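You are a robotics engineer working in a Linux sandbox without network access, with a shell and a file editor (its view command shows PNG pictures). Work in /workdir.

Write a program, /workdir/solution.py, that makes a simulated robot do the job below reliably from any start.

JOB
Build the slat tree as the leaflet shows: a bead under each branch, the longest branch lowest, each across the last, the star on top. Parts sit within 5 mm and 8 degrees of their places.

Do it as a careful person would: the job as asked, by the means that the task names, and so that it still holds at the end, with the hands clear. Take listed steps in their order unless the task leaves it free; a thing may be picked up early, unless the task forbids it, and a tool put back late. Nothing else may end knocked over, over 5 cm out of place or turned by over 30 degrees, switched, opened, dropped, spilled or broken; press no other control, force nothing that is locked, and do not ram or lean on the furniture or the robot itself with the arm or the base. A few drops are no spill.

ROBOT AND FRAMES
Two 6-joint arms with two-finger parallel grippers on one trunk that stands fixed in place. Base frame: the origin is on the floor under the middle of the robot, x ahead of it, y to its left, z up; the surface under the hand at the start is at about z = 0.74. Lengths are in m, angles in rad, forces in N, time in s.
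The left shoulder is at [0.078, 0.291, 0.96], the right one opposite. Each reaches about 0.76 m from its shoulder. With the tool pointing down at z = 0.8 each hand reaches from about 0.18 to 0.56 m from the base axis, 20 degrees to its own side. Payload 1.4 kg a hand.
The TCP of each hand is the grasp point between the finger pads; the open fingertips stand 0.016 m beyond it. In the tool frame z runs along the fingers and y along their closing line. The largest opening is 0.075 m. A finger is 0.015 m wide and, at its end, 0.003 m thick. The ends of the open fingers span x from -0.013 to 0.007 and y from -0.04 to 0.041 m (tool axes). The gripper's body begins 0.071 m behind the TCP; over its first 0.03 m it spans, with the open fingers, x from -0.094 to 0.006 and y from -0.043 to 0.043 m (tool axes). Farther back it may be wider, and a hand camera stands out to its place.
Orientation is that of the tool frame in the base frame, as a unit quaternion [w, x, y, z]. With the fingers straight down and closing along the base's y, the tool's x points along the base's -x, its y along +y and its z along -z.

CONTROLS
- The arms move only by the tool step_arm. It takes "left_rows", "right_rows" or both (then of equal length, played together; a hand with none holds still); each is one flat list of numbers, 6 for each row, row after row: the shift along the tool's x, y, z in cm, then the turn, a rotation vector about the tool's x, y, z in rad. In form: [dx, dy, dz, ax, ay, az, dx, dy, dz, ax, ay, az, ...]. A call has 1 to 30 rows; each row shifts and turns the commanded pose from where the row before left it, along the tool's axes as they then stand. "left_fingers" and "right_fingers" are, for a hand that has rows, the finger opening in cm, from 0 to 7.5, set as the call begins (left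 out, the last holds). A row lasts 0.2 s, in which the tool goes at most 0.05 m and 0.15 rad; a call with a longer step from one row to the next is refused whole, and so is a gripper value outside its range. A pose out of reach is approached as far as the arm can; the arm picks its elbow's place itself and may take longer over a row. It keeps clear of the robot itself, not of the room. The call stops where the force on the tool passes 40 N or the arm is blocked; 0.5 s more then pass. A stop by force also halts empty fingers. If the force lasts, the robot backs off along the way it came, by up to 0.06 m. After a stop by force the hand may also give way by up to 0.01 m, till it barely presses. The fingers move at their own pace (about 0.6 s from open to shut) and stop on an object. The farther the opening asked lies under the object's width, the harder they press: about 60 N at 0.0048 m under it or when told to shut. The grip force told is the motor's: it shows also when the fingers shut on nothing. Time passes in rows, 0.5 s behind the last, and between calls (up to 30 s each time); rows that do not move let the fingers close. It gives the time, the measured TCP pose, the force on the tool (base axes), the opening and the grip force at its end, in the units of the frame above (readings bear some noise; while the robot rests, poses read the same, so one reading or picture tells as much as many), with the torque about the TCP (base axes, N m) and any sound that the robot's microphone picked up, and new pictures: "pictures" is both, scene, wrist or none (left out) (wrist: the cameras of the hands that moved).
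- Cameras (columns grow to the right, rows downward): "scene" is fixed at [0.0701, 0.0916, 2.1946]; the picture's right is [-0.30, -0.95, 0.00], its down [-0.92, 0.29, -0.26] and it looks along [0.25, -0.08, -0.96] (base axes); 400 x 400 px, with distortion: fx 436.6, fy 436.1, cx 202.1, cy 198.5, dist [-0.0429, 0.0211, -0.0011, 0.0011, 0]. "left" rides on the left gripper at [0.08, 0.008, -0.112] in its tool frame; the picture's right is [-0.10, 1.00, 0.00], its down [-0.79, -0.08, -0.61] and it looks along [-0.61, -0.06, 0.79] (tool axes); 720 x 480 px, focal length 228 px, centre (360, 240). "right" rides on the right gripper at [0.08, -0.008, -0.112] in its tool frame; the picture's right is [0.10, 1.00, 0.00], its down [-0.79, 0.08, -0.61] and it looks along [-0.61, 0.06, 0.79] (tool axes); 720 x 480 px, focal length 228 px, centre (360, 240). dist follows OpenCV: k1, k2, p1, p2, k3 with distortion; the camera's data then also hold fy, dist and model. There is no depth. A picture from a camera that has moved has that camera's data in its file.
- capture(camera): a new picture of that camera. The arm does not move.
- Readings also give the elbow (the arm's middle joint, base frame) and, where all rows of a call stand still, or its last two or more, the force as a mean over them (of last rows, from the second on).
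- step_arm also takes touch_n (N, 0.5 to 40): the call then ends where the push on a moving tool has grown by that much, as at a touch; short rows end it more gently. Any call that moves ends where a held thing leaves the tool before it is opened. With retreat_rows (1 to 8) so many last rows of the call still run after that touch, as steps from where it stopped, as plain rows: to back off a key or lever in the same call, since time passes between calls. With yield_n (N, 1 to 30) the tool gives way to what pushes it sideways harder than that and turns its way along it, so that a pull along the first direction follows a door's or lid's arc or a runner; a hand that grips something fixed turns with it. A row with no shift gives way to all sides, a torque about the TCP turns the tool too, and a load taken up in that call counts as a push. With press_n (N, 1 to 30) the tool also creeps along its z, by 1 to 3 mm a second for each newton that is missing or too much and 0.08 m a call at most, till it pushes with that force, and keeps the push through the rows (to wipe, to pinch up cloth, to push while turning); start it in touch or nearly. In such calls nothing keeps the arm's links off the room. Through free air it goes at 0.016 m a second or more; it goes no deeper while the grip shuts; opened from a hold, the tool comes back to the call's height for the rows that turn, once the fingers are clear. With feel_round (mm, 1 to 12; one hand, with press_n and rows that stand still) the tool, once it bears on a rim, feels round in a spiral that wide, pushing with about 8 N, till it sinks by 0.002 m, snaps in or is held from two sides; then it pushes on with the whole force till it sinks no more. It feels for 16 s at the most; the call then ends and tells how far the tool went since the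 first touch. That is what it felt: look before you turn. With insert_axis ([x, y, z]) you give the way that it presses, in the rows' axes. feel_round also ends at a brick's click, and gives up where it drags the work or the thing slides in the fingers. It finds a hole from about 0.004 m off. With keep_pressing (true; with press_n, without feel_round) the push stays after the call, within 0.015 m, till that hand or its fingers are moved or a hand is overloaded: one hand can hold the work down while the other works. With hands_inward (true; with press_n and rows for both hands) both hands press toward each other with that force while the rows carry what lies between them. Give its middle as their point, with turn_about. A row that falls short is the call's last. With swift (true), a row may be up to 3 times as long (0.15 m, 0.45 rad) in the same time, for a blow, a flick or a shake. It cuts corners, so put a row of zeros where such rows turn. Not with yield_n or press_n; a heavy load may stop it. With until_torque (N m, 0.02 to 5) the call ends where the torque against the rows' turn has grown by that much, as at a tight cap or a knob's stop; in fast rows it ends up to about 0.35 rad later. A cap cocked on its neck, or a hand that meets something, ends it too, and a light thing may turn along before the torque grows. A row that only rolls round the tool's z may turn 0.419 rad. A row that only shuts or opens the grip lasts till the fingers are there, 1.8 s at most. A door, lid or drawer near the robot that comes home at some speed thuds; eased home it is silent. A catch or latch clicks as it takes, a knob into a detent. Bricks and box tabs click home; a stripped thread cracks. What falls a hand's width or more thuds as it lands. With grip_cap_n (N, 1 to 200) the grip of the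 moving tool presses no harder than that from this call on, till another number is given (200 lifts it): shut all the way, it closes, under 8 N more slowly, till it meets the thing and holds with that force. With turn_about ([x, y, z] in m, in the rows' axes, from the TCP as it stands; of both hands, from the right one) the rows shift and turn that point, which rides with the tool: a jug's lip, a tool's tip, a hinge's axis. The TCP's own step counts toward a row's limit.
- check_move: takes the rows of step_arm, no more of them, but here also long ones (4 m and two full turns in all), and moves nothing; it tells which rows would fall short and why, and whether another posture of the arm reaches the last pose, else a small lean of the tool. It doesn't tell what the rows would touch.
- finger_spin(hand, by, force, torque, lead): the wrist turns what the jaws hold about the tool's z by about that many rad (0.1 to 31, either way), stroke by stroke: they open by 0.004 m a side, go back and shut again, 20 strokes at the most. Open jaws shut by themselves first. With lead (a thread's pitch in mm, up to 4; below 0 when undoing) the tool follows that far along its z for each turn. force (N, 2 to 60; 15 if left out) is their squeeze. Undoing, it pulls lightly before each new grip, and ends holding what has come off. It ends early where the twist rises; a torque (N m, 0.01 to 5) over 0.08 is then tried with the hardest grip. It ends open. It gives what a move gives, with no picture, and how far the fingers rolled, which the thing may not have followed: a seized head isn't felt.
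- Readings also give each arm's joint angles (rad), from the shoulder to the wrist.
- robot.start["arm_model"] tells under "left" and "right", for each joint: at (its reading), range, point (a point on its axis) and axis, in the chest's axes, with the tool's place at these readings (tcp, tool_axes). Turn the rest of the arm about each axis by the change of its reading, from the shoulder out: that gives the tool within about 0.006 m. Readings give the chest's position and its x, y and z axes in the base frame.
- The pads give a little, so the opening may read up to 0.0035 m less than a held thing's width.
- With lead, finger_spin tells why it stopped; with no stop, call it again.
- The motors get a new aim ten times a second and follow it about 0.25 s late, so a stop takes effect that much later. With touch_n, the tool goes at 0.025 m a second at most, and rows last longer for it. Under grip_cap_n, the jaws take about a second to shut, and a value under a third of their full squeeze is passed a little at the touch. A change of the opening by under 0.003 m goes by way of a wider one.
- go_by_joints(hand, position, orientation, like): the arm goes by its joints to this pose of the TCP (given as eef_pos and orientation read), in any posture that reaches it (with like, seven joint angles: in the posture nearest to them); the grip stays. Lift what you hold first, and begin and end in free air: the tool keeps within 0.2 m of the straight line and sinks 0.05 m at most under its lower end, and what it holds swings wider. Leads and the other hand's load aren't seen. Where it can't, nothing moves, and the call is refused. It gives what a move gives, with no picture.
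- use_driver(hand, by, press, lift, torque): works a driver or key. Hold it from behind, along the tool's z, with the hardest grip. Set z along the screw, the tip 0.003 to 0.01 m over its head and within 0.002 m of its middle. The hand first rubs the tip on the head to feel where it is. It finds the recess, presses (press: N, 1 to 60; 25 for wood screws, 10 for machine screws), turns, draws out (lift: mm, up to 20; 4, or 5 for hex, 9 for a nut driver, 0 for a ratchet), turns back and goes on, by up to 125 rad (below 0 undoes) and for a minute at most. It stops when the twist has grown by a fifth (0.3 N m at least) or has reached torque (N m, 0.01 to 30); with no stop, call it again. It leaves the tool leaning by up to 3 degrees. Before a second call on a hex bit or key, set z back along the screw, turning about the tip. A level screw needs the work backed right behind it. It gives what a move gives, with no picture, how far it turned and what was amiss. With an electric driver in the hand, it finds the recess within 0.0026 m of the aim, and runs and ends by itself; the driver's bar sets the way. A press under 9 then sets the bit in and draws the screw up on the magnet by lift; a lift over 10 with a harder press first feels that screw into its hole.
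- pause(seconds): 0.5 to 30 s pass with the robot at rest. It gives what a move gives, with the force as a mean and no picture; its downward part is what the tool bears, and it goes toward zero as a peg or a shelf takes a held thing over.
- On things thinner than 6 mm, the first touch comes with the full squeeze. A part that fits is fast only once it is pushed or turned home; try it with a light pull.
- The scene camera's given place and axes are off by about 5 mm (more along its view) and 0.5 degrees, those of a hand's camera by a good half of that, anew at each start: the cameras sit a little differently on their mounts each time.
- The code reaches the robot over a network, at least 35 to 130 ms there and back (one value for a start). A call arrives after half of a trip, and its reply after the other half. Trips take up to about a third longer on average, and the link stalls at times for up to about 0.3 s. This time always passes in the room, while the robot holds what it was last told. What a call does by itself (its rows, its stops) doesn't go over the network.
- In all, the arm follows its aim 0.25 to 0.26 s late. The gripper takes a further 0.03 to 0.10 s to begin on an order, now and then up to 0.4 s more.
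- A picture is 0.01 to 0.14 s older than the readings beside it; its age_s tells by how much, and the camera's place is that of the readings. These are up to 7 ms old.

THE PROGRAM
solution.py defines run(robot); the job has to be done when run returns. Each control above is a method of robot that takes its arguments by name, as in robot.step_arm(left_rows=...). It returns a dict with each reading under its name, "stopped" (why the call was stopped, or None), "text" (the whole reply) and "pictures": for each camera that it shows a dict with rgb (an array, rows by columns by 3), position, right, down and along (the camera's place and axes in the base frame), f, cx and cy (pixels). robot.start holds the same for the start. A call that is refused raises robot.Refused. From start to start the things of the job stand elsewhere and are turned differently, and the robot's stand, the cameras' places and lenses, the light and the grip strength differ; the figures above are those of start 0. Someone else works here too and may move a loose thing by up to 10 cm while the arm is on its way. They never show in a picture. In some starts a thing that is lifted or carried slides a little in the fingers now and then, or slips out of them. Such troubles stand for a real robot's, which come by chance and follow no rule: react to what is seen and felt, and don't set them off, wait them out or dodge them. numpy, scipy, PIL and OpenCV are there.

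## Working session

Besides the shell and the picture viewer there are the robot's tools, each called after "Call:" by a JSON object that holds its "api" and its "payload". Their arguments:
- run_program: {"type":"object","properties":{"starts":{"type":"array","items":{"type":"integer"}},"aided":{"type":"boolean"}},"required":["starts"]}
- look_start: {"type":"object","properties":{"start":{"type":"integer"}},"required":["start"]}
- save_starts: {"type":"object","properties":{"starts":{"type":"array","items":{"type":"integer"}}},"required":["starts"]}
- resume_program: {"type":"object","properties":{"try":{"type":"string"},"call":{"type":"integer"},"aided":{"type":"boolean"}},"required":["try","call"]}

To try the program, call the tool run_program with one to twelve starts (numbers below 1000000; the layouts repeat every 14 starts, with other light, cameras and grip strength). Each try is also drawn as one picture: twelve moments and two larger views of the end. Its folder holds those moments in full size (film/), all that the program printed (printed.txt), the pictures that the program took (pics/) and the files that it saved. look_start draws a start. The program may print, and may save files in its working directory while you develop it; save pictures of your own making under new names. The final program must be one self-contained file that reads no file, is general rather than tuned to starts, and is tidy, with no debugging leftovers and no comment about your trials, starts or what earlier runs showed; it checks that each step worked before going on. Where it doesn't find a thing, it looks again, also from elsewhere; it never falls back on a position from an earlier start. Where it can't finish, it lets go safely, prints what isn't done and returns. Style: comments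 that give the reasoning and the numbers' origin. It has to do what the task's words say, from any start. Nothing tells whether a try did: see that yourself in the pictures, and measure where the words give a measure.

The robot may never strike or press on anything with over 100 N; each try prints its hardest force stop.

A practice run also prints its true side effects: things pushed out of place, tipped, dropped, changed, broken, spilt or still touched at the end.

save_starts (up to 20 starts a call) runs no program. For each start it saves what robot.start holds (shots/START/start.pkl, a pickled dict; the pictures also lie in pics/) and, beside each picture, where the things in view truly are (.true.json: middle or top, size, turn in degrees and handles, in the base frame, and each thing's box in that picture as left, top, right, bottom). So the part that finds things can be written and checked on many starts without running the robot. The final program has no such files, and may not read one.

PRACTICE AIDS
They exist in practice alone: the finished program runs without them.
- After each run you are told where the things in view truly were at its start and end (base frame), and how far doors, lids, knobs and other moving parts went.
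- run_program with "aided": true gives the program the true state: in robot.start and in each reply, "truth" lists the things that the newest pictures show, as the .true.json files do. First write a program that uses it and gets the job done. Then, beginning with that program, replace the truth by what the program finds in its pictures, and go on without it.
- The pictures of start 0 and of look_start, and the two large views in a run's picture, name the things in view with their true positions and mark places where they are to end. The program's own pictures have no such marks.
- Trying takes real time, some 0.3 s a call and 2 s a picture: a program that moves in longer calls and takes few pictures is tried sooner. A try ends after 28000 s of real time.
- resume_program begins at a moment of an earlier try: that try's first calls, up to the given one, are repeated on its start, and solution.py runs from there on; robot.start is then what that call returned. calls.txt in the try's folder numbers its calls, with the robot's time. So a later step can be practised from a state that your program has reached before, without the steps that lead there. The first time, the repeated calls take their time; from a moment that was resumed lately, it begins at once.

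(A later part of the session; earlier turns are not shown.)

```bash
cd /workdir && cat src/d_see.py
```

```text
# ---------------------------------------------------------------- seeing

VIEW_SPREAD = np.repeat([0.15 * DEG, 0.0006], 3)  # what the calibrated arm model leaves open
EDGE_NOISE = 0.4  # px
UNUSUAL = 0.1  # by how much better a fallen part has to fit its picture than one that lies as usual


def tint(rgb):
    """log(R/G) and log(G/B): they tell colours apart however bright the light is."""
    logs = np.log(cv2.GaussianBlur(rgb.astype(np.float32), (0, 0), 0.6) + 4)
    return logs[..., :2] - logs[..., 1:]


def likeness(kind, maps):
    """From 0 to 1, how well pixels have a kind of part's colour.

    Against the grey table the tints are: branch -0.17, 0.28; bead 0.15, 0.25;
    stand 0.22, 0.33; trunk and bark 0.19, 0.16; star 0.24, 0.85.
    """
    red, yellow = maps[..., 1], maps[..., 2]
    if kind == "branch":
        return ramp(-red, 0.03, 0.13) * ramp(yellow, 0, 0.1)
    if kind == "star":
        return ramp(yellow, 0.3, 0.6) * ramp(red, 0.03, 0.1)
    if kind == "trunk":
        return ramp(red, 0.04, 0.15) * ramp(red - 0.62 * yellow, -0.02, 0.04)
    return ramp(red + 0.3 * yellow, 0.06, 0.18) * ramp(red - 0.36 * yellow, -0.01, 0.02)


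def hull_of(pixels):
    return cv2.convexHull(np.float32(pixels))[:, 0]


def summit(curves, at):
    """The places of the curves' peaks near these indices, between the samples."""
    at = at.clip(1, curves.shape[1] - 2)
    a, b, c = (curves[np.arange(len(at)), at + k] for k in (-1, 0, 1))
    return at + np.clip(0.5 * (a - c) / np.minimum(a - 2 * b + c, -1e-6), -1, 1)


def unhidden(eye, points, pieces):
    """Which of these points lie behind none of the pieces."""
    seen = np.ones(len(points), bool)
    if len(points) and pieces:
        rays = points - eye
        rays /= np.linalg.norm(rays, axis=1)[:, None]
        middles = np.array([apply(T, solid.middle) for solid, T in pieces]) - eye
        miss = (middles ** 2).sum(1) - (middles @ rays.T).max(1).clip(0) ** 2
        for (solid, T), squared in zip(pieces, miss):
            if squared < (solid.radius + 0.003) ** 2:
                back = inv(T)
                seen &= ~solid.hides(apply(back, eye), apply(back, points), 0.0012)
    return seen


class View(Estimate):
    """A hand camera's picture. Its pose T is that of the tool when it was taken."""

    def __init__(self, arm, picture, other):
        self.arm, self.posture = arm, arm.now
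        self.f, self.centre = picture["f"], np.array([picture["cx"], picture["cy"]]) - 0.5
        rgb = picture["rgb"]
        self.size = np.array(rgb.shape[1::-1])
        self.expect(np.eye(4), VIEW_SPREAD)
        self.other_arm = other.pieces(load=False)
        tints = tint(rgb)
        if arm.white is None:  # the camera's colour cast, from the table's brighter half
            u, v = self.pixels_of(box(np.arange(0.3, 0.7, 0.01), np.arange(-0.4, 0.4, 0.01), [TABLE_Z])).T
            light = rgb[v, u].max(1)
            arm.white = np.median(tints[v, u][(light > np.percentile(light[light < 235], 30)) & (light < 235)], 0)
        self.maps = np.dstack([rgb @ np.float32([0.299, 0.587, 0.114]), tints - arm.white])

    def update(self):
        super().update()
        self.tool = self.arm.true_tool(self.posture) @ self.local
        self.camera = self.tool @ self.arm.mount
        self.eye = self.camera[:3, 3]

    @property
    def T(self):
        return self.tool

    def levers(self):
        return {self: twists(self.T) * self.spread, self.arm: self.arm_levers}

    @cached_property
    def arm_levers(self):
        return self.arm.levers(self.posture)

    def camera_levers(self):
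        seat = twists(self.camera) * ERROR_SPREAD[-1]
        return {**self.levers(), self.arm: np.hstack([self.arm_levers[:, :-6], seat])}

    def ahead(self, points):
        return (points - self.eye) @ self.camera[:3, :3]

    def project(self, points):
        Q = self.ahead(points)
        return Q[..., :2] / np.maximum(Q[..., 2:], 1e-3) * self.f + self.centre

    def frames(self, pixels, border=4):
        return ((pixels > border) & (pixels < self.size - 1 - border)).all(-1)

    def pixels_of(self, points):
        pixels = self.project(points)
        return pixels[self.frames(pixels)].round().astype(int)

    def drop(self, pixels, z):
        """Where the pixels' rays meet the level z (far away for rays that rise)."""
        rays = np.c_[(np.atleast_2d(pixels) - self.centre) / self.f, np.ones(np.size(pixels) // 2)] @ self.camera[:3, :3].T
        return self.eye + rays * (self.eye[2] - z) / np.maximum(-rays[:, 2:], 1e-3)

    def robot(self):
        slider = body_pieces(self.T @ pose(p=0.006 * UP), camera=False)[:1]  # it stands 5 mm out of the gripper's body
        return hand_pieces(self.T, self.posture.opening, camera=False) + slider + self.other_arm

    def cover(self, pieces, grow):
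        """A mask of the pixels that the pieces cover, grown by so many pixels."""
        mask = np.zeros(self.maps.shape[:2], np.uint8)
        for solid, T in pieces:
            points = apply(T, np.vstack([solid.corners, solid.dots]))
            points = points[self.ahead(points)[:, 2] > 0.005]
            if len(points):
                cv2.fillConvexPoly(mask, np.int32(hull_of(self.project(points)).round()), 1)
        return cv2.dilate(mask, np.ones((2 * grow + 1,) * 2)) > 0

    def along(self, corners, gap=2.5):
        """Points every few pixels on the corners' outline, and its outward normals in the picture."""
        depth, pixels = self.ahead(corners)[:, 2], self.project(corners)
        if depth.min() < 0.01:
            return np.zeros((0, 3)), np.zeros((0, 2))
        a = cv2.convexHull(np.float32(pixels), returnPoints=False)[:, 0]
        b = np.roll(a, -1)
        sides = pixels[b] - pixels[a]
        lengths = np.linalg.norm(sides, axis=1) + 1e-9
        ends = np.cumsum(lengths)
        spots = np.arange(gap / 2, ends[-1], max(gap, ends[-1] / 400))
        k = np.searchsorted(ends, spots)
        a, b, share = a[k], b[k], 1 - (ends[k] - spots) / lengths[k]
        share = share * depth[a] / (share * depth[a] + (1 - share) * depth[b])
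        points = corners[a] + (corners[b] - corners[a]) * share[:, None]
        inside = self.frames(self.project(points))
        return points[inside], (sides[k, ::-1] * [1, -1] / lengths[k, None])[inside]

    def edges(self, kind, pixels, normals, reach):
        """Search along the normals for a part's edge; gives the edge's pixels and where there was one.

        Colour tells which edge is the part's, but is blurred; brightness then tells its exact place.
        """
        steps = np.arange(-reach - 3, reach + 3.1, 0.5)
        lines = pixels[:, None] + normals[:, None] * steps[:, None]
        profiles = sum(cv2.remap(self.maps, np.float32(lines + normals[:, None, ::-1] * [side, -side]), None,
                                 cv2.INTER_CUBIC, borderMode=cv2.BORDER_REPLICATE) for side in (-1, 0, 1)) / 3
        steps, each = steps[6:-6], np.arange(len(pixels))
        slope = profiles[:, 7:-5, 0] - profiles[:, 5:-7, 0]
        if kind in ("dark", "light"):
            slope = slope if kind == "dark" else -slope
            best = slope.argmax(1)
            found = (slope[each, best] > 8) & (best > 0) & (best < len(steps) - 1)
            place = summit(slope, best)
        else:
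            total = np.cumsum(likeness(kind, profiles), axis=1)
            fall = (total[:, 5:-7] - total[:, :-12] - total[:, 11:-1] + total[:, 6:-6]) / 5
            rough = (fall - 0.1 * abs(steps) / reach).argmax(1)
            found, slope = fall[each, rough] > 0.35, abs(slope)
            # Before a thing of its own colour, a step of a sixth in brightness has to do; grain stays under that.
            alike = (total[:, 5:-7] - total[:, :-12] > 3) & (total[:, 11:-1] - total[:, 6:-6] > 3)
            contrast = alike * slope / (profiles[:, 6:-6, 0] + 20) * (1 - 0.3 * abs(steps) / reach)
            rough, found = np.where(found, rough, contrast.argmax(1)), found | (contrast.max(1) > 0.08)
            best = (slope * np.exp(-0.5 * ((steps - steps[rough, None]) / 1.3) ** 2)).argmax(1)
            place = np.where(slope[each, best] > 5, summit(slope, best), summit(fall, rough))
        return pixels + normals * (steps[0] + 0.5 * place)[:, None], found


class Marks:
    """Points of a thing (its own axes) and the pixels where a view shows them.

    Only the miss along each normal counts. Neighbours on an outline err alike, so
    many of them weigh little more than a few.
    """

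    def __init__(self, view, thing, points, pixels, normals, noise, sought=np.zeros((0, 3)), circular=False, kind=None):
        self.view, self.thing, self.points, self.pixels, self.normals = view, thing, points, pixels, normals
        self.noise, self.sought, self.circular, self.kind = noise, sought, circular, kind
        self.weight = (1 + len(points) / 10) ** -0.7 / noise ** 2

    def misses(self):
        return ((self.view.project(apply(self.thing.T, self.points)) - self.pixels) * self.normals).sum(1)

    def hits(self):
        return np.exp(-0.5 * self.misses() ** 2)

    def equations(self):
        """Normal equations for a small motion of the thing against the camera; far misses weigh little."""
        view, misses, T = self.view, self.misses(), self.thing.T
        points = apply(T, self.points)
        Q = view.ahead(points)
        pull = np.c_[self.normals, -(self.normals * Q[:, :2]).sum(1) / Q[:, 2]] * view.f / Q[:, 2:]
        pull = pull @ view.camera[:3, :3].T
        J = np.c_[np.cross(points, pull), pull, misses]
        if self.circular:  # a circle tells nothing about a turn round its axis
            J[:, :3] -= np.outer(J[:, :6] @ twists(T)[:, 2], T[:3, 2])
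        weights = self.weight / (1 + (misses / (2 * self.noise)) ** 2)
        common = weights @ J  # blur moves all of an outline in or out: that much tells nothing
        both = (J.T * weights) @ J - np.outer(common, common) / (weights.sum() + EDGE_NOISE ** -2)
        return both[:6, :6], both[:6, 6]


def agreement(marks, thing, beyond=0.0):
    """The share of a thing's visible outline that the pictures bear out, and that outline's size.

    With beyond, only what lies farther than that from its middle counts.
    """
    mine = [m for m in marks if m.thing is thing]
    sought = sum((np.linalg.norm(m.sought, axis=1) > beyond).sum() for m in mine)
    return sum(m.hits() @ (np.linalg.norm(m.points, axis=1) > beyond) for m in mine) / max(sought, 1), sought


def borne_out(marks, part):
    """Whether a part is where it should be: then it shows 0.5 to 0.9 of its outline, else under 0.2.

    A slat that has moved along itself still shows its sides, so the outermost bits in view must show too.
    """
    farthest = max((norm(point) for m in marks if m.thing is part for point in m.sought), default=0)
    ends, size = agreement(marks, part, farthest - BRANCH_POINT)
    return agreement(marks, part)[0] > 0.3 and (ends > 0.25 or size < 6)


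def fit(marks, free, rounds=3):
    """Gauss-Newton: change the free estimates (arms before views) till the marks agree."""
    ends = np.cumsum([len(e.x) for e in free])
    columns = {e: np.arange(end - len(e.x), end) for e, end in zip(free, ends)}
    for _ in range(rounds):
        H, g = np.eye(ends[-1]), np.concatenate([e.x for e in free])
        for m in marks:
            levers = m.thing.levers()
            for e, lever in m.view.camera_levers().items():
                levers[e] = levers.get(e, 0) - lever
            used = [e for e in levers if e in columns]
            if used and len(m.points):
                A, b = m.equations()
                L, at = np.hstack([levers[e] for e in used]), np.concatenate([columns[e] for e in used])
                H[np.ix_(at, at)] += L.T @ A @ L
                g[at] += L.T @ b
        step = np.linalg.solve(H, g)
        for e in free:
            e.x = e.x - step[columns[e]]
            e.update()


def trace(view, part, scene, reach):
    """Marks on a part's outline and rims, sought within so many pixels of where it should be."""
    T, shape = part.T, part.shape
    if not view.frames(view.project(apply(T, shape.dots))).any():
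        return []
    eye = apply(inv(T), view.eye)
    hiders = view.robot() + [piece for p in scene if p is not part for piece in p.pieces()]
    lines = [(solid.corners, shape.kind) for solid in shape.solids]
    flattened = view.f * (abs(eye[2]) - shape.height / 2) / (eye @ eye)  # px for 1 m on its top face
    lines += [(rim * [1, 1, np.sign(eye[2])], kind) for rim, kind in shape.rims if np.ptp(rim[:, 0]) * flattened > 3.5]
    marks = []
    for corners, kind in lines:
        points, normals = view.along(apply(T, corners))
        seen, own = unhidden(view.eye, points, hiders), apply(inv(T), points)
        for solid in shape.solids:
            if kind == shape.kind and solid.corners is not corners:
                seen &= ~solid.hides(eye, 2 * own - eye, 0.0002)
        if seen.any():
            pixels, found = view.edges(kind, view.project(points[seen]), normals[seen],
                                       reach if kind == shape.kind else min(reach, 3))
            rough = 0.001 * view.f / norm(eye) * (shape is STAND and kind != "dark")  # the bark is uneven
            marks.append(Marks(view, part, own[seen][found], pixels[found], normals[seen][found],
                               max(EDGE_NOISE, reach / 5, rough), own[seen], len(corners) >= 16, kind))
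    return marks


def trace_fingers(view, reach):
    """Marks on the black fingers' outline: they tell how the camera sits on the hand."""
    spans = ((0.1, 0.85, 10), (0.2, 0.9, 8), (0.4, 0.6, 3), (0.3, 0.7, 3), (0.1, 1, 14))
    line = FINGER_LINE + [0, view.posture.opening / 2, 0]
    points, ways = (np.array(column) for column in zip(
        *((a + (b - a) * share, b - a) for a, b, span in zip(line, line[1:], spans) for share in np.linspace(*span))))
    points, ways = np.vstack([points, points * [1, -1, 1]]), np.vstack([ways, ways * [-1, 1, -1]])
    pixels = view.project(apply(view.T, points))
    normals = (view.project(apply(view.T, points + ways / 100)) - pixels)[:, ::-1] * [-1, 1]
    normals /= np.linalg.norm(normals, axis=1)[:, None]
    pixels, found = view.edges("dark", pixels, normals, reach)
    return Marks(view, view, points[found], pixels[found], normals[found], max(EDGE_NOISE, reach / 5))


def match(views, parts, scene, free, reaches):
    """Trace the parts and fit, seeking more narrowly each time; gives the last marks."""
    for reach in reaches:
        marks = [m for view in views for part in parts for m in trace(view, part, scene, reach)]
        fit(marks, free, 2)
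    return marks


def lying(shape, rest, yaw, xy, floor):
    """The pose of a part that lies in one of its ways, its length along yaw."""
    turn, height = shape.rests[rest]
    return pose(rot_z(yaw) @ turn, [*xy, floor + height])


def guesses(view, outline, shapes, fallen):
    """For a blob's outline: the shapes and poses that could show so, each with its overlap."""
    floor = TABLE_Z + TRAY_FLOOR / 2
    xy, (length, width), angle = cv2.minAreaRect(np.float32(view.drop(outline, floor + 0.007)[:, :2]))
    yaw, area = (angle + 90 * (width > length)) * DEG, cv2.contourArea(outline)
    if norm(xy - view.eye[:2]) > min(0.55, 3.5 * (view.eye[2] - floor)):
        return
    for shape in shapes:
        for rest in range(len(shape.rests) if fallen else 1):
            turns = 12 if shape is STAR or (shape is BEAD and rest) else 1
            for turn in np.arange(turns) * math.pi * (1 + rest) / turns:
                T = lying(shape, rest, yaw + turn, xy, floor)
                for _ in range(2):
                    model = hull_of(view.project(apply(T, shape.corners)))
                    if not 0.4 < cv2.contourArea(model) / area < 2.5:
                        break
                    spots = [view.drop(o, T[2, 3]) for o in (outline, model)]
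                    T = shifted(T, np.subtract(*((s.min(0) + s.max(0)) / 2 for s in spots)))
                else:
                    model = hull_of(view.project(apply(T, shape.corners)))
                    common = cv2.intersectConvexConvex(outline, model)[0]
                    yield common / (area + cv2.contourArea(model) - common), rest, Part(shape, T)


def sightings(view, shapes, known=(), fallen=False):
    """Parts of these shapes that lie in plain view, other than the known ones, with their scores."""
    blind = view.cover(view.robot(), 2)
    taken = view.cover([piece for p in known for piece in p.pieces()], 2)
    seen = []
    for kind in sorted({shape.kind for shape in shapes}):
        mask = np.uint8((likeness(kind, view.maps) > 0.5) & (view.maps[..., 0] > 12) & ~taken)
        mask = cv2.morphologyEx(mask, cv2.MORPH_OPEN, cv2.getStructuringElement(cv2.MORPH_CROSS, (3, 3)))
        for contour in cv2.findContours(mask, cv2.RETR_EXTERNAL, cv2.CHAIN_APPROX_NONE)[0]:
            contour = contour[:, 0]
            if cv2.contourArea(contour) < 25 or not view.frames(contour, 1).all() or blind[tuple(contour.T[::-1])].any():
                continue
            outline = hull_of(np.vstack([contour + d for d in ((0.5, 0), (-0.5, 0), (0, 0.5), (0, -0.5))]))
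            options = guesses(view, outline, {shape for shape in shapes if shape.kind == kind}, fallen)
            scored = []
            for overlap, rest, part in sorted(options, key=lambda option: UNUSUAL * option[1] - option[0])[:4]:
                if overlap > 0.55:
                    marks = match([view], [part], known, [part.loosen(0.005, 0.15, 0.004, 0.05)], (4, 3, 2))
                    scored.append((agreement(marks, part)[0] - UNUSUAL * rest, part))
            seen += sorted((s for s in scored if s[0] > 0.55), key=lambda s: -s[0])[:1]
    return seen
```

```bash
cd /workdir && for d in runs/023_start{1,4,7} runs/022_start{1,7,10}; do echo "== $d"; grep -E "\] (off|down|MISHAP|FAULT|mount|take|put)" $d/log.txt | cut -c1-150 | head -42; done
```

```text
== runs/023_start1
[26 22s] take trunk right -15.0 1.57
[33 22s] FAULT drop trunk
[36 22s] MISHAP the trunk has slipped out
[39 22s] take trunk right -15.0 2.1605
[45 22s] FAULT drop trunk
[48 22s] MISHAP the trunk has slipped out
[51 23s] take trunk right -15.0 2.2043
[58 23s] put trunk 1.5478
[63 23s] take trunk right -15.0 1.2894
[69 24s] mount trunk 0.7834
[69 24s] FAULT move [ -9.86 -58.51] -4.7834
[75 24s] MISHAP the stand is no longer where it was
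[81 25s] mount trunk 0.7672
[85 25s] off 0.02 [-2.27 -1.87 -2.29] [-0.91  0.8   0.3 ] [ 0.4 -0.4  4.3]
[87 25s] off 0.007 [-3.14 -1.05 -2.54] [-0.62  0.34  0.43] [-0.3  0.1  4.4]
[89 26s] off 0.007 [-1.48 -0.9  -1.41] [-0.23  0.26  0.39] [-2.5 -0.9 -0.7]
[91 26s] off 0.007 [1.11 0.39 0.84] [-0.19  0.04  0.09] [-2.  -2.8  0.1]
[93 26s] off -0.012 [0.4  0.68 6.61] [ 0.26 -0.5  -0.26] [-1.3 -2.3  5.4]
[94 26s] down -0.004 [0.91 0.82 4.58] [-1.2 -0.5  5.9] 0.009
[95 26s] off -0.028 [ 0.91 -0.52  0.86] [ 0.43 -0.35 -0.07] [-1.2  0.1  5.8]
[98 33s] take bead right 52.0 2.297
[106 33s] FAULT drop bead
[109 33s] MISHAP the bead has slipped out
[145 44s] take bead left 47.0 2.2638
[153 49s] put bead 1.8556
[160 53s] take bead right 58.0 1.1362
[172 54s] mount bead 0.3155
[179 55s] off 0.02 [-0.32  0.71 -0.97] [-0.79  0.15 -0.26] [-6.8 -2.8 -2.5]
[181 55s] off 0.007 [-1.02  0.76 -1.49] [-0.16 -0.12  0.11] [3.1 1.2 2.7]
[183 55s] off 0.007 [0.02 0.99 0.37] [ 0.13 -0.28  0.15] [-1.8  0.  -1.5]
[185 56s] off -0.012 [ 0.53 -0.46 -1.32] [0.04 0.18 0.12] [ 0.8 -0.1  2. ]
[187 56s] down 0.1655 [-1.77 -0.07 -0.48] [ 0.3 -1.   3.3] 0.0244
[188 56s] down 0.134 [-1.27  0.02 -0.7 ] [-3.1 -2.1  1.1] 0.0244
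[189 56s] down 0.1025 [-0.94  0.15  0.61] [0.  0.4 3.7] 0.0244
[190 56s] down 0.071 [-0.28 -0.25 -1.69] [-2.5 -1.7  2.9] 0.0244
[191 56s] down 0.0395 [ 0.44 -0.86 -0.98] [-0.4  0.5  3.6] 0.0244
[192 56s] down 0.008 [-0.17 -1.1  -0.05] [-0.9 -0.1  3.9] 0.0243
[195 56s] take 48 mm branch left 47.0 1.2138
[204 56s] FAULT drop 48 mm branch
[207 56s] MISHAP the 48 mm branch has slipped out
[210 57s] take 48 mm branch left 52.0 0.7189
[217 57s] mount 48 mm branch 0.3269
== runs/023_start4
[26 19s] take trunk right -15.0 0.9657
[32 20s] FAULT drop trunk
[35 20s] MISHAP the trunk has slipped out
[41 20s] take trunk right -15.0 0.9723
[49 20s] FAULT drop trunk
[52 20s] MISHAP the trunk has slipped out
[55 21s] take trunk right -15.0 0.9686
[62 21s] mount trunk 0.7175
[62 21s] FAULT move [51.73 -2.68] 2.4096
[70 22s] MISHAP the stand is no longer where it was
[75 22s] mount trunk 0.6432
[80 23s] MISHAP the stand is no longer where it was
[86 23s] mount trunk 0.6838
[91 23s] off 0.02 [-2.42 -4.99 -4.55] [-1.15  1.07  0.1 ] [-3.9 -1.8  2.5]
[93 24s] off 0.007 [-3.84 -2.56 -5.03] [-0.55  0.84  0.11] [ 1.  -0.9  2.1]
[95 24s] off 0.007 [ 0.09 -0.31 -0.07] [-0.09  0.49  0.19] [-0.1 -0.4 -3.2]
[97 24s] off -0.012 [ 0.17 -1.08  6.47] [ 0.32  0.24 -0.41] [ 0.2 -0.7  3.6]
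[98 24s] down -0.004 [ 1.97 -0.02  4.81] [-0.5 -1.9  6.4] 0.009
[99 24s] off -0.028 [ 0.78 -1.18  1.3 ] [-0.04  0.04 -0.09] [-1.9 -2.9  6.4]
[102 31s] take bead right 42.0 2.1463
[110 31s] FAULT drop bead
[113 31s] MISHAP the bead has slipped out
[116 38s] take bead right 42.0 2.12
[125 43s] put bead 1.756
[132 46s] take bead left 58.0 1.1195
[142 47s] mount bead 0.346
[148 48s] off 0.02 [-3.5   0.18 -0.36] [-0.29 -0.43  0.06] [-3.5  6.3 -3.1]
[150 48s] off 0.007 [-0.29  0.42 -0.72] [-0.12 -0.04  0.22] [0.  0.2 4.1]
[152 48s] off -0.012 [ 0.47  0.07 -1.81] [ 0.1  -0.3   0.26] [-1.1  0.2  3.3]
[154 48s] down 0.1642 [-0.09  0.29 -0.62] [-0.7 -0.2  3.2] 0.0246
[155 48s] down 0.1313 [-0.17  0.49 -1.33] [-0.5  0.1  3.2] 0.0246
[156 48s] down 0.0985 [-0.07  0.78 -0.65] [-0.5 -0.1  3.4] 0.0246
[157 48s] down 0.0657 [-0.94  1.16 -1.47] [-0.4  0.9  2.5] 0.0246
[158 48s] down 0.0328 [-0.13  0.47 -0.44] [-0.3 -0.8  3.6] 0.0246
[159 48s] down 0.0 [ 0.3   0.08 -0.11] [-1.   2.9  4.4] 0.0246
[162 48s] take 48 mm branch left 52.0 0.7922
[171 49s] FAULT drop 48 mm branch
[174 49s] MISHAP the 48 mm branch has slipped out
[184 50s] put 114 mm branch 1.4217
[200 50s] put 136 mm branch 0.5584
[220 53s] put 158 mm branch 0.1527
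[228 53s] MISHAP no hand gets at the 48 mm branch
== runs/023_start7
[26 20s] take trunk right -15.0 1.1151
[32 20s] FAULT drop trunk
[35 20s] MISHAP the trunk has slipped out
[41 20s] take trunk right -15.0 1.1456
[48 21s] FAULT drop trunk
[51 21s] MISHAP the trunk has slipped out
[54 21s] take trunk right -15.0 1.1657
[61 21s] mount trunk 0.7729
[61 21s] FAULT move [ -1.42 -86.83] 4.3845
[68 22s] MISHAP the stand is no longer where it was
[72 23s] mount trunk 0.7912
[76 23s] off 0.02 [-0.52  0.28 -2.95] [ 0.24  0.13 -0.6 ] [-5.3 -3.3  0.9]
[78 23s] off 0.007 [0.5  1.57 0.77] [ 0.1  -0.16 -0.34] [-2.1 -2.2  1.9]
[80 23s] off 0.007 [ 1.64 -3.15 -2.11] [-0.4  -0.01 -0.25] [-3.3 -2.1  1. ]
[82 23s] off 0.007 [-1.34 -1.06 -1.8 ] [-0.37  0.23 -0.25] [ 4.7  0.4 -0.5]
[84 23s] off 0.007 [2.58 1.67 2.28] [ 0.21 -0.28 -0.38] [-1.6 -0.7  0.9]
[86 24s] off 0.007 [-0.12 -0.21 -0.73] [-0.15 -0.04 -0.42] [ 3.3  1.3 -0.4]
[88 24s] off -0.012 [ 0.09 -2.23  1.81] [ 0.06 -0.21  0.22] [ 0.  -1.1  3.4]
[89 24s] down -0.004 [-0.33  0.24  3.47] [-1.1 -5.3  7. ] 0.009
[90 24s] off -0.028 [ 0.68 -0.58 -0.63] [-0.25 -0.01 -0.11] [ 1.5 -4.2  7. ]
[93 31s] take bead right -15.0 2.304
[101 31s] FAULT drop bead
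[104 31s] MISHAP the bead has slipped out
[143 43s] take bead left 42.0 2.3337
[152 46s] put bead 1.9829
[160 49s] take bead right 58.0 1.1784
[169 49s] mount bead 0.3243
[174 49s] off 0.02 [3.32 5.51 1.28] [-1.26  0.72  0.02] [-0.3 -1.5  1.9]
[176 49s] off 0.007 [ 0.33  0.1  -0.09] [-0.22  0.36 -0.06] [5.4 3.6 2.4]
[178 50s] off -0.012 [ 0.35 -0.29  0.1 ] [-0.12 -0.01 -0.35] [-0.9 -1.2  2. ]
[180 50s] down 0.1642 [-0.66 -0.24  0.73] [ 0.9 -0.6  2.9] 0.0246
[181 50s] down 0.1313 [-0.49 -0.57  0.25] [ 0.3 -0.3  3.1] 0.0246
[182 50s] down 0.0985 [-0.97  0.32  0.73] [-0.2 -0.2  3.7] 0.0246
[183 50s] down 0.0657 [-1.33 -0.57 -0.41] [ 0.2 -1.   3.1] 0.0246
[184 50s] down 0.0328 [-0.36 -0.49  0.46] [-0.5 -1.3  4.1] 0.0246
[185 50s] down 0.0 [ 0.29 -1.43  1.37] [ 0.7 -0.1  3.5] 0.0246
[201 51s] take 48 mm branch left 47.0 2.063
[210 52s] FAULT drop 48 mm branch
[213 52s] MISHAP the 48 mm branch has slipped out
[217 53s] take 48 mm branch left 42.0 1.73
[226 54s] put 48 mm branch 0.9584
[232 54s] take 48 mm branch left 52.0 0.6519
== runs/022_start1
[26 19s] take trunk right -15.0 1.5887
[33 20s] FAULT drop trunk
[36 20s] MISHAP the trunk has slipped out
[39 20s] take trunk right -15.0 1.111
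[50 20s] mount trunk 0.7652
[50 20s] FAULT move [ 44.9  -14.59] 0.2709
[55 21s] MISHAP the stand is no longer where it was
[56 21s] mount trunk 0.7383
[60 22s] off 0.02 [-4.22 -7.59 -5.61] [-1.76  1.6  -0.97] [-1.9 -4.   2.3]
[62 22s] off 0.007 [-3.34 -1.18 -4.5 ] [-0.22  0.53 -0.29] [-0.8  0.2  4.4]
[64 22s] off 0.007 [0.76 0.85 3.79] [ 0.25 -0.12 -1.08] [ 0.3  0.  -5.4]
[66 22s] off -0.012 [ 0.29 -2.34 -0.96] [-0.48  0.03 -0.41] [-0.5  0.   3.3]
[67 22s] down -0.004 [ 0.88 -2.2  -0.32] [-1.2  0.7  4.1] 0.0089
[70 29s] take bead right 47.0 2.3199
[79 29s] FAULT drop bead
[82 29s] MISHAP the bead has slipped out
[86 37s] take bead right 42.0 2.2364
[94 42s] put bead 1.7455
[103 42s] MISHAP the right hand fell short of its way
[104 48s] put bead 1.6648
[113 48s] MISHAP the right hand is held up
[114 53s] put bead 1.753
[121 56s] take bead right 58.0 1.1092
[130 61s] put bead 1.6905
[137 65s] take bead right 58.0 1.1238
[145 65s] mount bead 0.3403
[155 66s] MISHAP the trunk is no longer where it was
[156 66s] mount bead 0.3156
[165 68s] MISHAP the trunk is no longer where it was
[166 68s] mount bead 0.3273
[175 69s] MISHAP the trunk is no longer where it was
[176 69s] mount bead 0.3625
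[185 70s] MISHAP the trunk is no longer where it was
[186 70s] mount bead 0.357
[195 71s] MISHAP the trunk is no longer where it was
[196 71s] mount bead 0.3664
[205 72s] MISHAP the trunk is no longer where it was
[206 72s] mount bead 0.3453
[215 73s] MISHAP the trunk is no longer where it was
[216 73s] mount bead 0.3782
[225 74s] MISHAP the trunk is no longer where it was
[226 74s] mount bead 0.3479
== runs/022_start7
[26 18s] take trunk right -15.0 1.1126
[33 18s] FAULT drop trunk
[36 18s] MISHAP the trunk has slipped out
[39 18s] take trunk right -15.0 1.0578
[46 18s] mount trunk 0.7618
[46 18s] FAULT move [ 44.9  -14.59] 0.2709
[56 20s] MISHAP the stand is no longer where it was
[57 20s] mount trunk 0.7438
[61 20s] off 0.02 [ 2.9  -3.42  0.99] [-1.29 -0.18 -0.43] [-2.2 -1.7  2.5]
[63 20s] off 0.007 [ 2.25 -0.4  -3.54] [-0.78 -0.17 -0.45] [-0.8 -1.3  3.1]
[65 20s] off 0.007 [-0.56  0.66 -5.72] [ 0.26  0.52 -0.22] [ 5.5  3.3 -2.8]
[67 20s] off -0.012 [ 0.02 -1.08  8.21] [-0.39  0.2   0.16] [-3.2 -2.1  2.3]
[68 20s] MISHAP the trunk did not go on
[69 20s] mount trunk 0.7322
[72 21s] off 0.02 [ 1.38 -4.73  2.77] [-1.4  -0.27 -0.02] [-0.5  0.2 -3.9]
[74 21s] off 0.007 [ 0.84  3.12 -6.76] [ 0.41  0.33 -0.52] [ 0.3 -0.2  3.1]
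[76 21s] off 0.007 [ 0.51 -2.68  8.79] [-0.15 -0.15  0.03] [ 1.1  1.8 -3.7]
[78 21s] off 0.007 [ 0.03 -0.66 -6.  ] [-0.53  0.37 -0.12] [ 0.6 -0.8  2.3]
[80 21s] off -0.012 [-1.57 -1.4   3.48] [-0.4   0.26 -0.37] [ 0.4 -1.6  3.2]
[81 21s] down -0.004 [-1.08  0.84 -0.22] [ 0.2 -2.   2.7] 0.0093
[84 28s] take bead right -15.0 2.3114
[91 29s] FAULT drop bead
[94 29s] MISHAP the bead has slipped out
[97 37s] take bead left 36.0 2.3311
[106 42s] put bead 1.726
[113 44s] take bead left 58.0 1.2217
[122 44s] mount bead 0.4521
[126 45s] off 0.02 [1.15 1.37 0.13] [-0.74  1.03  0.23] [-4.7  1.2 -1.7]
[128 45s] off 0.007 [-1.09 -0.56 -1.76] [0.52 0.58 0.12] [4.5 0.  2.8]
[130 45s] off 0.007 [-0.01  0.57  1.91] [ 0.01 -0.43 -0.01] [ 4.  -1.3  2. ]
[132 45s] off -0.012 [ 0.94  0.23 -1.14] [-0.93  0.23 -0.17] [-3.9  1.4  0.5]
[134 45s] down 0.1642 [ 0.33 -0.72 -0.2 ] [0.6 1.5 3.3] 0.0265
[135 45s] down 0.1313 [-0.16  0.22 -0.21] [-0.4 -0.2  2.7] 0.0265
[136 45s] down 0.0985 [-0.4   0.39 -0.33] [-0.5  0.3  3. ] 0.0265
[137 45s] down 0.0657 [-1.66  0.44  0.86] [0.2 1.8 3.6] 0.0265
[138 45s] down 0.0328 [-1.02  0.47 -1.33] [0.1 0.7 3.6] 0.0265
[139 45s] down 0.0 [-0.16  0.86  0.02] [-0.4  0.2  4.2] 0.0265
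[142 45s] take 180 mm branch left 42.0 0.7951
[150 46s] mount 180 mm branch 0.1602
[155 46s] off 0.02 [-1.47  1.24  0.74] [-0.12  0.78  0.13] [-0.6  0.5  2.5]
[157 46s] off 0.007 [-2.84 -0.26  0.01] [ 0.17  0.39 -0.08] [ 4.9 -0.8  2.2]
[159 46s] off 0.007 [-1.59  0.81  0.89] [-0.07  0.08 -0.21] [-0.6 -0.2  0.2]
== runs/022_start10
[26 19s] take trunk right 36.0 1.2061
[32 19s] FAULT drop trunk
[35 19s] MISHAP the trunk has slipped out
[41 20s] take trunk right 36.0 1.2027
[49 20s] put trunk 1.0164
[55 21s] take trunk left -40.0 0.5723
[64 21s] mount trunk 0.1419
[64 21s] FAULT move [ 44.9  -14.59] 0.2709
[71 22s] MISHAP the stand is no longer where it was
[72 22s] mount trunk 0.1821
[76 22s] off 0.02 [-1.82  0.51 -1.  ] [0.03 1.19 1.66] [-3.1  5.7 -0.1]
[78 22s] off 0.007 [-0.41  1.25  0.79] [0.24 0.22 0.53] [ 1.2 -0.9  3.2]
[80 22s] off 0.007 [-0.64  0.36  0.42] [0.39 0.06 0.82] [ 0.7 -1.5  0.3]
[82 22s] off -0.012 [1.56 0.03 5.49] [ 0.49  0.71 -0.3 ] [-3.  -0.5  8.9]
[96 32s] take bead right 36.0 2.0565
[103 32s] FAULT drop bead
[106 32s] MISHAP the bead has slipped out
[109 38s] take bead right 36.0 2.1146
[116 43s] put bead 1.725
[122 47s] take bead right 58.0 1.1182
[132 47s] mount bead 0.3384
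[137 47s] off 0.02 [-12.45   1.97  -2.02] [-1.22 -1.92  0.24] [-4.1 -6.  -3. ]
[139 48s] off 0.007 [0.72 0.44 1.45] [-0.8  -0.06  0.23] [-5.2 -6.5 -2.2]
[141 48s] off -0.012 [ 0.53 -0.4  -1.25] [-0.29  0.47  0.27] [-1.2 -1.4  2. ]
[143 48s] down 0.1642 [-0.25  0.64 -0.64] [-0.4 -0.6  3.3] 0.0264
[144 48s] down 0.1313 [-0.98 -2.03 -2.37] [0.3 0.5 2.4] 0.0264
[145 48s] down 0.0985 [-1.56 -0.87 -1.49] [0.4 0.2 2.9] 0.0264
[146 48s] down 0.0657 [-0.05 -0.82 -1.42] [-0.6 -0.3  3. ] 0.0264
[147 48s] down 0.0328 [-0.85 -1.03 -1.  ] [ 0.  -0.7  3.7] 0.0264
[148 48s] down 0.0 [ 0.7  -0.12  1.22] [-2.5 -3.1  4.9] 0.0249
[151 48s] take 180 mm branch left 47.0 0.9672
[158 48s] mount 180 mm branch 0.1428
[164 49s] off 0.02 [ 1.53  7.63 -1.21] [-0.53  0.46 -0.45] [ 0.4 -0.6  0.2]
[166 49s] off 0.007 [ 2.46  8.71 -1.03] [-3.21  0.92 -0.25] [-4.4  6.7 -4. ]
[168 49s] off 0.007 [-2.06 -6.15 -1.89] [ 1.72  0.05 -0.08] [-3.3  6.6 -3.7]
[170 49s] off 0.007 [-2.76  7.08  1.85] [-3.35 -0.33 -0.33] [ 2.6 -4.8  0.5]
[172 49s] off 0.007 [ 7.17 -6.22 -1.1 ] [ 1.91  1.84 -0.29] [-1.8  4.5 -0.7]
[174 49s] off 0.007 [-6.3  -0.81  0.56] [-1.16 -1.1  -0.06] [ 3.6 -7.6  2.4]
[176 50s] off 0.007 [4.77 7.17 0.72] [-2.63  1.48 -0.06] [-5.1  6.9 -4.1]
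[178 50s] off 0.007 [-5.72 -7.93 -1.46] [ 3.06 -0.85  0.03] [-2.7  6.9 -4.1]
[180 50s] off -0.012 [ 2.25 -0.99  0.78] [0.99 0.63 0.23] [ 3.8 -6.6  1.8]
[181 50s] down 0.1508 [ 0.21 -0.2   1.27] [ 3.8 -6.7  0.8] 0.0228
```

```bash
cd /workdir && cat src/c_arm.py; cat dev/s2.py; cat dev/k8.py
```

```text
# ---------------------------------------------------------------- the arms

JOINTS = [0, 1, 3, 4, 5, 6]  # of the seven readings, the third belongs to no real joint
# Link sizes, as arm_model gives them: the two shoulder axes lie 0.02 m apart, then come
# upper arm, forearm, the wrist's link and the TCP's place from the wrist's last two axes.
SHOULDER, UPPER_ARM, FOREARM, WRIST = 0.02, 0.264, np.array([0.245, 0, 0.06]), 0.074
TCP_OFFSET = np.array([0.044, 0, 0.1663])
STRAIGHT = math.atan2(FOREARM[2], FOREARM[0])  # the elbow's reading at full stretch
BACKLASH = 0.0023  # rad either way in the first joint's gear, which no weight takes up
LINK_MASSES = (1.2, 1.0, 0.45, 0.4, 0.6)  # rough, in kg: the calibration scales their effect
LINK_SOLIDS = (Solid(box((-0.035, 0.035), (-0.045, 0.045), (0, 0.30))),
               Solid(box((-0.03, 0.28), (-0.04, 0.04), (0.025, 0.095))),
               Solid(box((-0.03, 0.105), (-0.035, 0.035), (-0.03, 0.10))))
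# Gripper body (the task's figures), wrist motor, and the camera with its rod, in tool axes.
HAND_SOLIDS = [Solid(box((-0.094, 0.006), (-0.05, 0.05), (-0.101, -0.071))),
               Solid(box((-0.09, -0.014), (-0.03, 0.03), (-0.17, -0.10)))]
CAMERA_SOLIDS = [Solid(box((-0.012, 0.012), (-0.02, 0.02), (-0.022, 0)) @ rot_y(38 * DEG) + [0.08, 0, -0.112]),
                 Solid(box((-0.014, 0.08), (-0.012, 0.012), (-0.135, -0.118)))]
# A fingertip's outline as its camera sees it; y counts outward from the pad.
FINGER_LINE = np.array([[5.5, 19.6, -40], [5.5, 7.7, -11.6], [5.5, 2.8, 15.7],
                        [5.5, 0.45, 15.7], [-9.0, 0.45, 15.7], [-39.0, 0.45, -30]]) / 1000
FINGER_SOLIDS = {side: [Solid(*(box((back, 0.0055), (0, side * thick), [z]) for back, thick, z in pair))
                        for pair in (((-0.009, 0.003, 0.0157), (-0.027, 0.008, -0.012)),
                                     ((-0.027, 0.008, -0.012), (-0.052, 0.024, -0.05)),
                                     ((-0.052, 0.024, -0.05), (-0.094, 0.036, -0.074)))]
                 for side in (-1, 1)}
# The robot's own chest: the shelf that bears both arms, and the scene camera's mast on it.
CHEST = Shape("chest", [Solid(box((-0.1, 0.164), (-0.43, 0.43), (0.8, 0.86)), box((-0.1, 0.154), (-0.43, 0.43), [0.79])),
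                        Solid(box((-0.1, 0.06), (-0.07, 0.07), (0.86, 1.5)))])

# What lies between the motors' readings and the true pose, as (usual value, spread): the
# joints' zeros; their give under gravity (per N m), play under gravity and give under
# friction; the tilt of the arm's foot and the TCP's error in the middle of its workspace;
# the camera's seat. The spreads cover the task's "some millimetres and 2 to 6 degrees";
# the survey fits all of it anew.
ERRORS = {"zero": (np.zeros(6), np.array([0.4, 0.8, 0.8, 3, 2.5, 2.5]) * DEG),
          "sag": (np.array([0, 0.04, 0.06, 0.22, 0.03, 0]) * DEG, np.array([0, 0.03, 0.07, 0.12, 0.1, 0]) * DEG),
          "play": (np.array([0, 0, 0, 0.1, 0.13, 0]) * DEG, np.array([0, 0, 0, 0.08, 0.07, 0]) * DEG),
          "drag": (np.array([0, -0.13, -0.12, -0.09, -0.15, -0.08]), np.full(6, 0.05)),
          "foot": (np.array([0, -0.9 * DEG, 0, 0, 0, 0]), np.r_[0.4 * DEG, 0.5 * DEG, 0, 0.002, 0.002, 0.001]),
          "camera": (np.zeros(6), np.repeat([0.25 * DEG, 0.003], 3))}
ERROR_MEAN, ERROR_SPREAD = (np.array([pair[i] for pair in ERRORS.values()]) for i in (0, 1))


def finger_pieces(tool, opening):
    return [(solid, shifted(tool, tool[:3, 1] * side * opening / 2))
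            for side, solids in FINGER_SOLIDS.items() for solid in solids]


def body_pieces(tool, camera=True):
    return [(solid, tool) for solid in HAND_SOLIDS + CAMERA_SOLIDS * camera]


def hand_pieces(tool, opening, camera=True):
    return finger_pieces(tool, opening) + body_pieces(tool, camera)


HAND_DOTS = np.vstack([apply(T, np.vstack([s.corners, s.dots[::4]])) for s, T in hand_pieces(np.eye(4), 0.06)])


class Mishap(Exception):
    """A step did not work; it is taken up anew after a fresh look."""


class Posture:
    """One reading of an arm, with all that its true pose depends on."""

    def __init__(self, arm, reply, before=None):
        w, x, y, z = reply[arm.name + "_orientation"]
        self.read = pose(Rotation.from_quat([x, y, z, w]).as_matrix(), reply[arm.name + "_eef_pos"])
        self.q = arm.solve(self.read)[0]
        if before:
            self.q[0] = np.clip(before.q[0], self.q[0] - BACKLASH, self.q[0] + BACKLASH)
        self.opening = reply[arm.name + "_gripper_width"]
        self.force = np.array(reply[arm.name + "_contact_force"])
        self.lag = np.zeros(6)


class Arm:
    def __init__(self, name, start):
        self.name, self.side = name, 1 if name == "left" else -1
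        model = start["arm_model"][name]
        self.limits = np.array(model["range"])[JOINTS]
        self.foot = np.array(start["chest position"]) + np.array(model["point"][0]) * [1, 1, 0]
        self.now = Posture(self, start)
        self.aim = self.now.read  # rows count from the commanded pose
        self.heading = np.zeros(6)  # from -1 to 1, the way that each joint last went
        self.trim = np.zeros(3)  # by how much the tool has to be aimed beyond its goal hereabouts
        picture = start["pictures"][name]
        axes = Rotation.from_matrix(np.array([picture[k] for k in ("right", "down", "along")]).T)
        self.given_mount = inv(self.now.read) @ pose(axes.as_matrix(), picture["position"])
        self.middle = pose(hand_axes(0, 0), [0.35, 0.3 * self.side, 0.9])
        self.x = np.zeros(ERROR_MEAN.size)
        self.white = None
        self.held, self.width, self.tries = None, 0.0, 0  # tries: to mount what it holds
        self.failed = []  # tool poses at which a step went wrong
        self.update()

    def update(self):
        self.errors = dict(zip(ERRORS, ERROR_MEAN + ERROR_SPREAD * self.x.reshape(-1, 6)))
        self.tilt = pose(rot(self.errors["foot"][:3]), self.foot) @ pose(p=-self.foot)
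        self.mount = self.given_mount @ nudge(self.errors["camera"])
        # Degrees at the wrist would be centimetres at the TCP, which is off by millimetres
        # only: so the readings hold a shift that makes up for them.
        q = self.solve(self.middle)[0]
        self.shift = self.errors["foot"][3:] + (self.middle - self.bent_frames(q)[-1])[:3, 3]
        levers = self.bent_levers(q, 0)
        self.shift_levers = np.eye(3, ERROR_MEAN.size, 27) - levers[3:] - np.cross(levers[:3].T, self.middle[:3, 3]).T

    def frames(self, q):
        """Frames of upper arm, forearm, wrist and tool for these joint angles."""
        R = rot_z(-self.side * q[0])
        upper = pose(R @ rot_y(q[1]), self.foot + SHOULDER * R[:, 0])
        fore = upper @ pose(rot_y(q[2] - math.pi / 2), UPPER_ARM * UP)
        wrist = fore @ pose(rot_y(q[3]), FOREARM)
        R = rot_z(self.side * (q[4] - math.pi / 2)) @ rot_x(-self.side * q[5]) @ rot_y(math.pi / 2)
        return upper, fore, wrist, wrist @ pose(R, R @ TCP_OFFSET + [WRIST, 0, 0])

    def solve(self, tool):
        """Joint angles (elbow up) for a tool pose, and how much of the arm's length is to spare."""
        R = tool[:3, :3]
        x, y, z = tool[:3, 3] - R @ TCP_OFFSET - self.foot
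        bearing = math.atan2(y, x)
        R = rot_z(-bearing) @ R
        pitch = math.pi / 2 + math.atan2(-R[0, 2], -R[2, 2])
        swing = math.asin(max(-1, min(1, R[1, 2])))
        R = (rot_y(pitch) @ rot_z(swing)).T @ R
        out, up = math.hypot(x, y) - SHOULDER - WRIST * math.cos(pitch), z + WRIST * math.sin(pitch)
        a, b, span = UPPER_ARM, norm(FOREARM), math.hypot(out, up)
        raised = math.atan2(up, out) + math.acos(min(1, (a * a + span * span - b * b) / (2 * a * span)))
        fore = (math.atan2(up - a * math.sin(raised), out - a * math.cos(raised))
                - math.atan2(FOREARM[2], FOREARM[0]))
        q = np.array([-self.side * bearing, math.pi / 2 - raised, raised - fore, pitch + fore,
                      math.pi / 2 + self.side * swing, -self.side * math.atan2(R[2, 1], R[1, 1])])
        return q, a + b - span

    def gravity(self, q):
        """The torque of the arm's weight about each joint."""
        upper, fore, wrist, tool = self.frames(q)
        joints = [upper[:3, 3], fore[:3, 3], wrist[:3, 3], apply(tool, -TCP_OFFSET)]
        centres = np.array([(a + b) / 2 for a, b in zip(joints, joints[1:])]
                           + [joints[3] + d * tool[:3, 2] for d in (0.016, 0.076)])
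        torque = np.zeros(6)
        for j, axis in enumerate([upper[:3, 1]] * 3 + [self.side * wrist[:3, 2]]):
            lever = np.dot(LINK_MASSES[j:], centres[j:] - joints[j])
            torque[j + 1] = 9.8 * (lever[0] * axis[1] - lever[1] * axis[0])
        return torque

    def slack(self, q):
        """True joint angles less the motors', at rest."""
        torque = self.gravity(q)
        return self.errors["zero"] + self.errors["sag"] * torque + self.errors["play"] * np.tanh(torque / 0.1)

    def bent_frames(self, q, lag=0):
        return [self.tilt @ T for T in self.frames(q + self.slack(q) + self.errors["drag"] * lag)]

    def outward(self, q):
        """The direction from the shoulder to the wrist."""
        return rot_z(-self.side * q[0]) @ rot_y(q[1] + (q[2] - STRAIGHT) / 2)[:, 2]

    def true_frames(self, q, lag=0):
        """Where the links truly are at these motor angles.

        The joints bring the shift about in one linear step. Toward full stretch, where the
        elbow turns far for it, that step falls short by shift^2 / (4 * length to spare).
        """
        out, spare = self.outward(q), (UPPER_ARM + norm(FOREARM)) * (1 - math.cos((q[2] - STRAIGHT) / 2))
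        shift = self.shift - out * (self.shift @ out) ** 2 / (4 * spare + 0.004)
        return [shifted(T, shift) for T in self.bent_frames(q, lag)]

    def true_tool(self, posture):
        return self.true_frames(posture.q, posture.lag)[-1]

    def bent_levers(self, q, lag):
        upper, fore, wrist, tool = self.bent_frames(q)
        knuckle, torque = apply(tool, -TCP_OFFSET), self.gravity(q)
        axes = np.array([-self.side * UP, upper[:3, 1], fore[:3, 1], wrist[:3, 1],
                         self.side * wrist[:3, 2], -self.side * tool[:3, 2]])
        points = [self.foot, upper[:3, 3], fore[:3, 3], wrist[:3, 3], knuckle, knuckle]
        blocks = [np.c_[axes, np.cross(points, axes)].T * k for k in (1, torque, np.tanh(torque / 0.1), lag)]
        return np.hstack(blocks + [twists(pose(p=self.foot))[:, :3], np.zeros((6, 9))])

    def levers(self, posture):
        """How each of the errors moves the tool."""
        levers = self.bent_levers(posture.q, posture.lag)
        levers[3:] += self.shift_levers
        return levers * ERROR_SPREAD.ravel()

    @property
    def tool(self):
        return self.true_tool(self.now)

    def holds(self):
        """Whether the fingers are still held apart by what they took."""
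        return bool(self.held) and self.width / 2 < self.now.opening < self.width + 0.004

    def mishap(self, tool, what):
        self.failed.append(tool)
        return Mishap(f"the {self.name} hand {what}")

    def motors_for(self, tool):
        """Motor angles that truly bring the tool there, and the leeway left to the arm's limits.

        Leeway is in rad; 1 mm of length to spare, or of distance from the arm itself, counts as 0.01 rad.
        """
        true, spare = self.solve(inv(self.tilt) @ tool)
        leeway = min(10 * spare, self.joint_room(true) + 0.03)  # the hard stops lie 0.03 rad beyond the ranges
        out = self.outward(true)
        along = self.shift @ out
        spare += along
        leeway = min(leeway, 10 * (spare - 1.05 * abs(along)))  # beyond that, a farther aim brings the hand back
        if leeway < 0:
            return true, leeway
        short = (spare + 0.001 - math.sqrt((spare + 0.001) ** 2 - along ** 2)) / 2  # as in true_frames
        q = self.solve(inv(self.tilt) @ shifted(tool, short * out - self.shift))[0]
        q = q - self.slack(q)
        return q, min(leeway, self.joint_room(q), max(0, 10 * self.body_room(q)) if tool[0, 3] < 0.33 else 1)

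    def joint_room(self, q):
        return min((q - self.limits[:, 0]).min(), (self.limits[:, 1] - q).min())

    def body_room(self, q):
        """How much nearer the hand may come to the chest or its own arm; going by its readings, the robot halts there."""
        upper, fore, _, tool = self.frames(q)
        hand = apply(tool, HAND_DOTS)
        spine = np.vstack([np.linspace(self.foot - 0.08 * UP, self.foot, 3), np.linspace(upper[:3, 3], fore[:3, 3], 9)])
        # It keeps about 7 mm from the shelf and 55 mm from the axes of the arm's foot and upper arm.
        return min(CHEST.solids[0].clearance(hand) - 0.007, cdist(hand, spine).min() - 0.055)

    def links(self, tool):
        """The solids of the arm behind the hand, with the tool at this pose."""
        return list(zip(LINK_SOLIDS, self.true_frames(self.motors_for(tool)[0])))

    def pieces(self, q=None, load=True):
        """The arm's solids and those of what it holds, at these motor angles or as it stands."""
        *links, tool = self.true_frames(self.now.q if q is None else q)
        held = self.held.shape.pieces(tool @ self.held.local) if load and self.held else []
        return list(zip(LINK_SOLIDS, links)) + hand_pieces(tool, self.now.opening) + held


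import re,glob,sys,numpy as np
np.set_printoptions(precision=2,suppress=True,linewidth=190)
for d in sorted(glob.glob(f'../runs/{sys.argv[1]}_*')):
    S=[];G=[];prev=''
    for l in open(d+'/log.txt'):
        m=re.search(r'\] off (\S+) \[(.*?)\]',l)
        if m:
            if m[1]=='0.02':S.append([])
            if float(m[1])>0:S[-1].append(np.array(m[2].split(),float))
        m=re.search(r'\] settle \[(.*?)\]',l)
        if m:
            if 'settle' not in prev:G.append([])
            G[-1].append(np.array(m[1].split(),float))
        prev=l
    if len(S)<2:continue
    r=lambda X:np.sqrt(np.mean(np.square(X),0))
    P=np.array([np.r_[s[0][:2],s[1][:2]] for s in S if len(s)>1]);Q=np.array([np.r_[a[:2],b[:2]] for s in S for a,b in zip(s[1:],s[2:])]).reshape(-1,4)
    print(d[8:],len(S),'tries',np.mean([len(s)-1 for s in S]).round(1),'arr',r([s[0] for s in S]),'1st',r([s[1] for s in S if len(s)>1]),'last',r([s[-1] for s in S]),'reg',((P[:,:2]*P[:,2:]).sum()/(P[:,:2]**2).sum()).round(2),((Q[:,:2]*Q[:,2:]).sum()/(Q[:,:2]**2).sum()).round(2),'| settle',np.mean([len(g) for g in G]).round(1),r([g[0] for g in G]),r([g[-1] for g in G]))
from lib import *
L=pickle.load(open(sys.argv[1]+'/log.pkl','rb'))
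st=L[0][2];arms={n:Arm(n,st) for n in('left','right')}
a0,a1=int(sys.argv[2]),int(sys.argv[3])
for i,(n,k,r) in enumerate(L):
    if n=='go_by_joints':
        w,x,y,z=k['orientation'];arms[k['hand']].aim=pose(Rotation.from_quat([x,y,z,w]).as_matrix(),k['position'])
    for a in arms.values():
        rows=np.reshape(k.get(a.name+'_rows',[]),(-1,6))
        for row in rows:
            a.aim=a.aim@pose(rot(row[3:]),row[:3]/100)
            if a0<=i<=a1 and len(sys.argv)>4:print('    ',a.aim[:3,3],a.solve(a.aim)[0],round(a.solve(a.aim)[1],3),round(a.elbow_room(a.solve(a.aim)[0]),3))
        if a0<=i<=a1 and isinstance(r,dict) and (len(rows) or k.get('hand')==a.name):
            p=Posture(a,r);print(i,n,a.name,len(rows),'t',r['t'],'aim',a.aim[:3,3],'err',(p.read-a.aim)[:3,3]*1e3,'q',p.q,'lag',(a.solve(a.aim)[0]-p.q),'F',p.force,'w',p.opening,r['stopped'],r.get('heard'))
```

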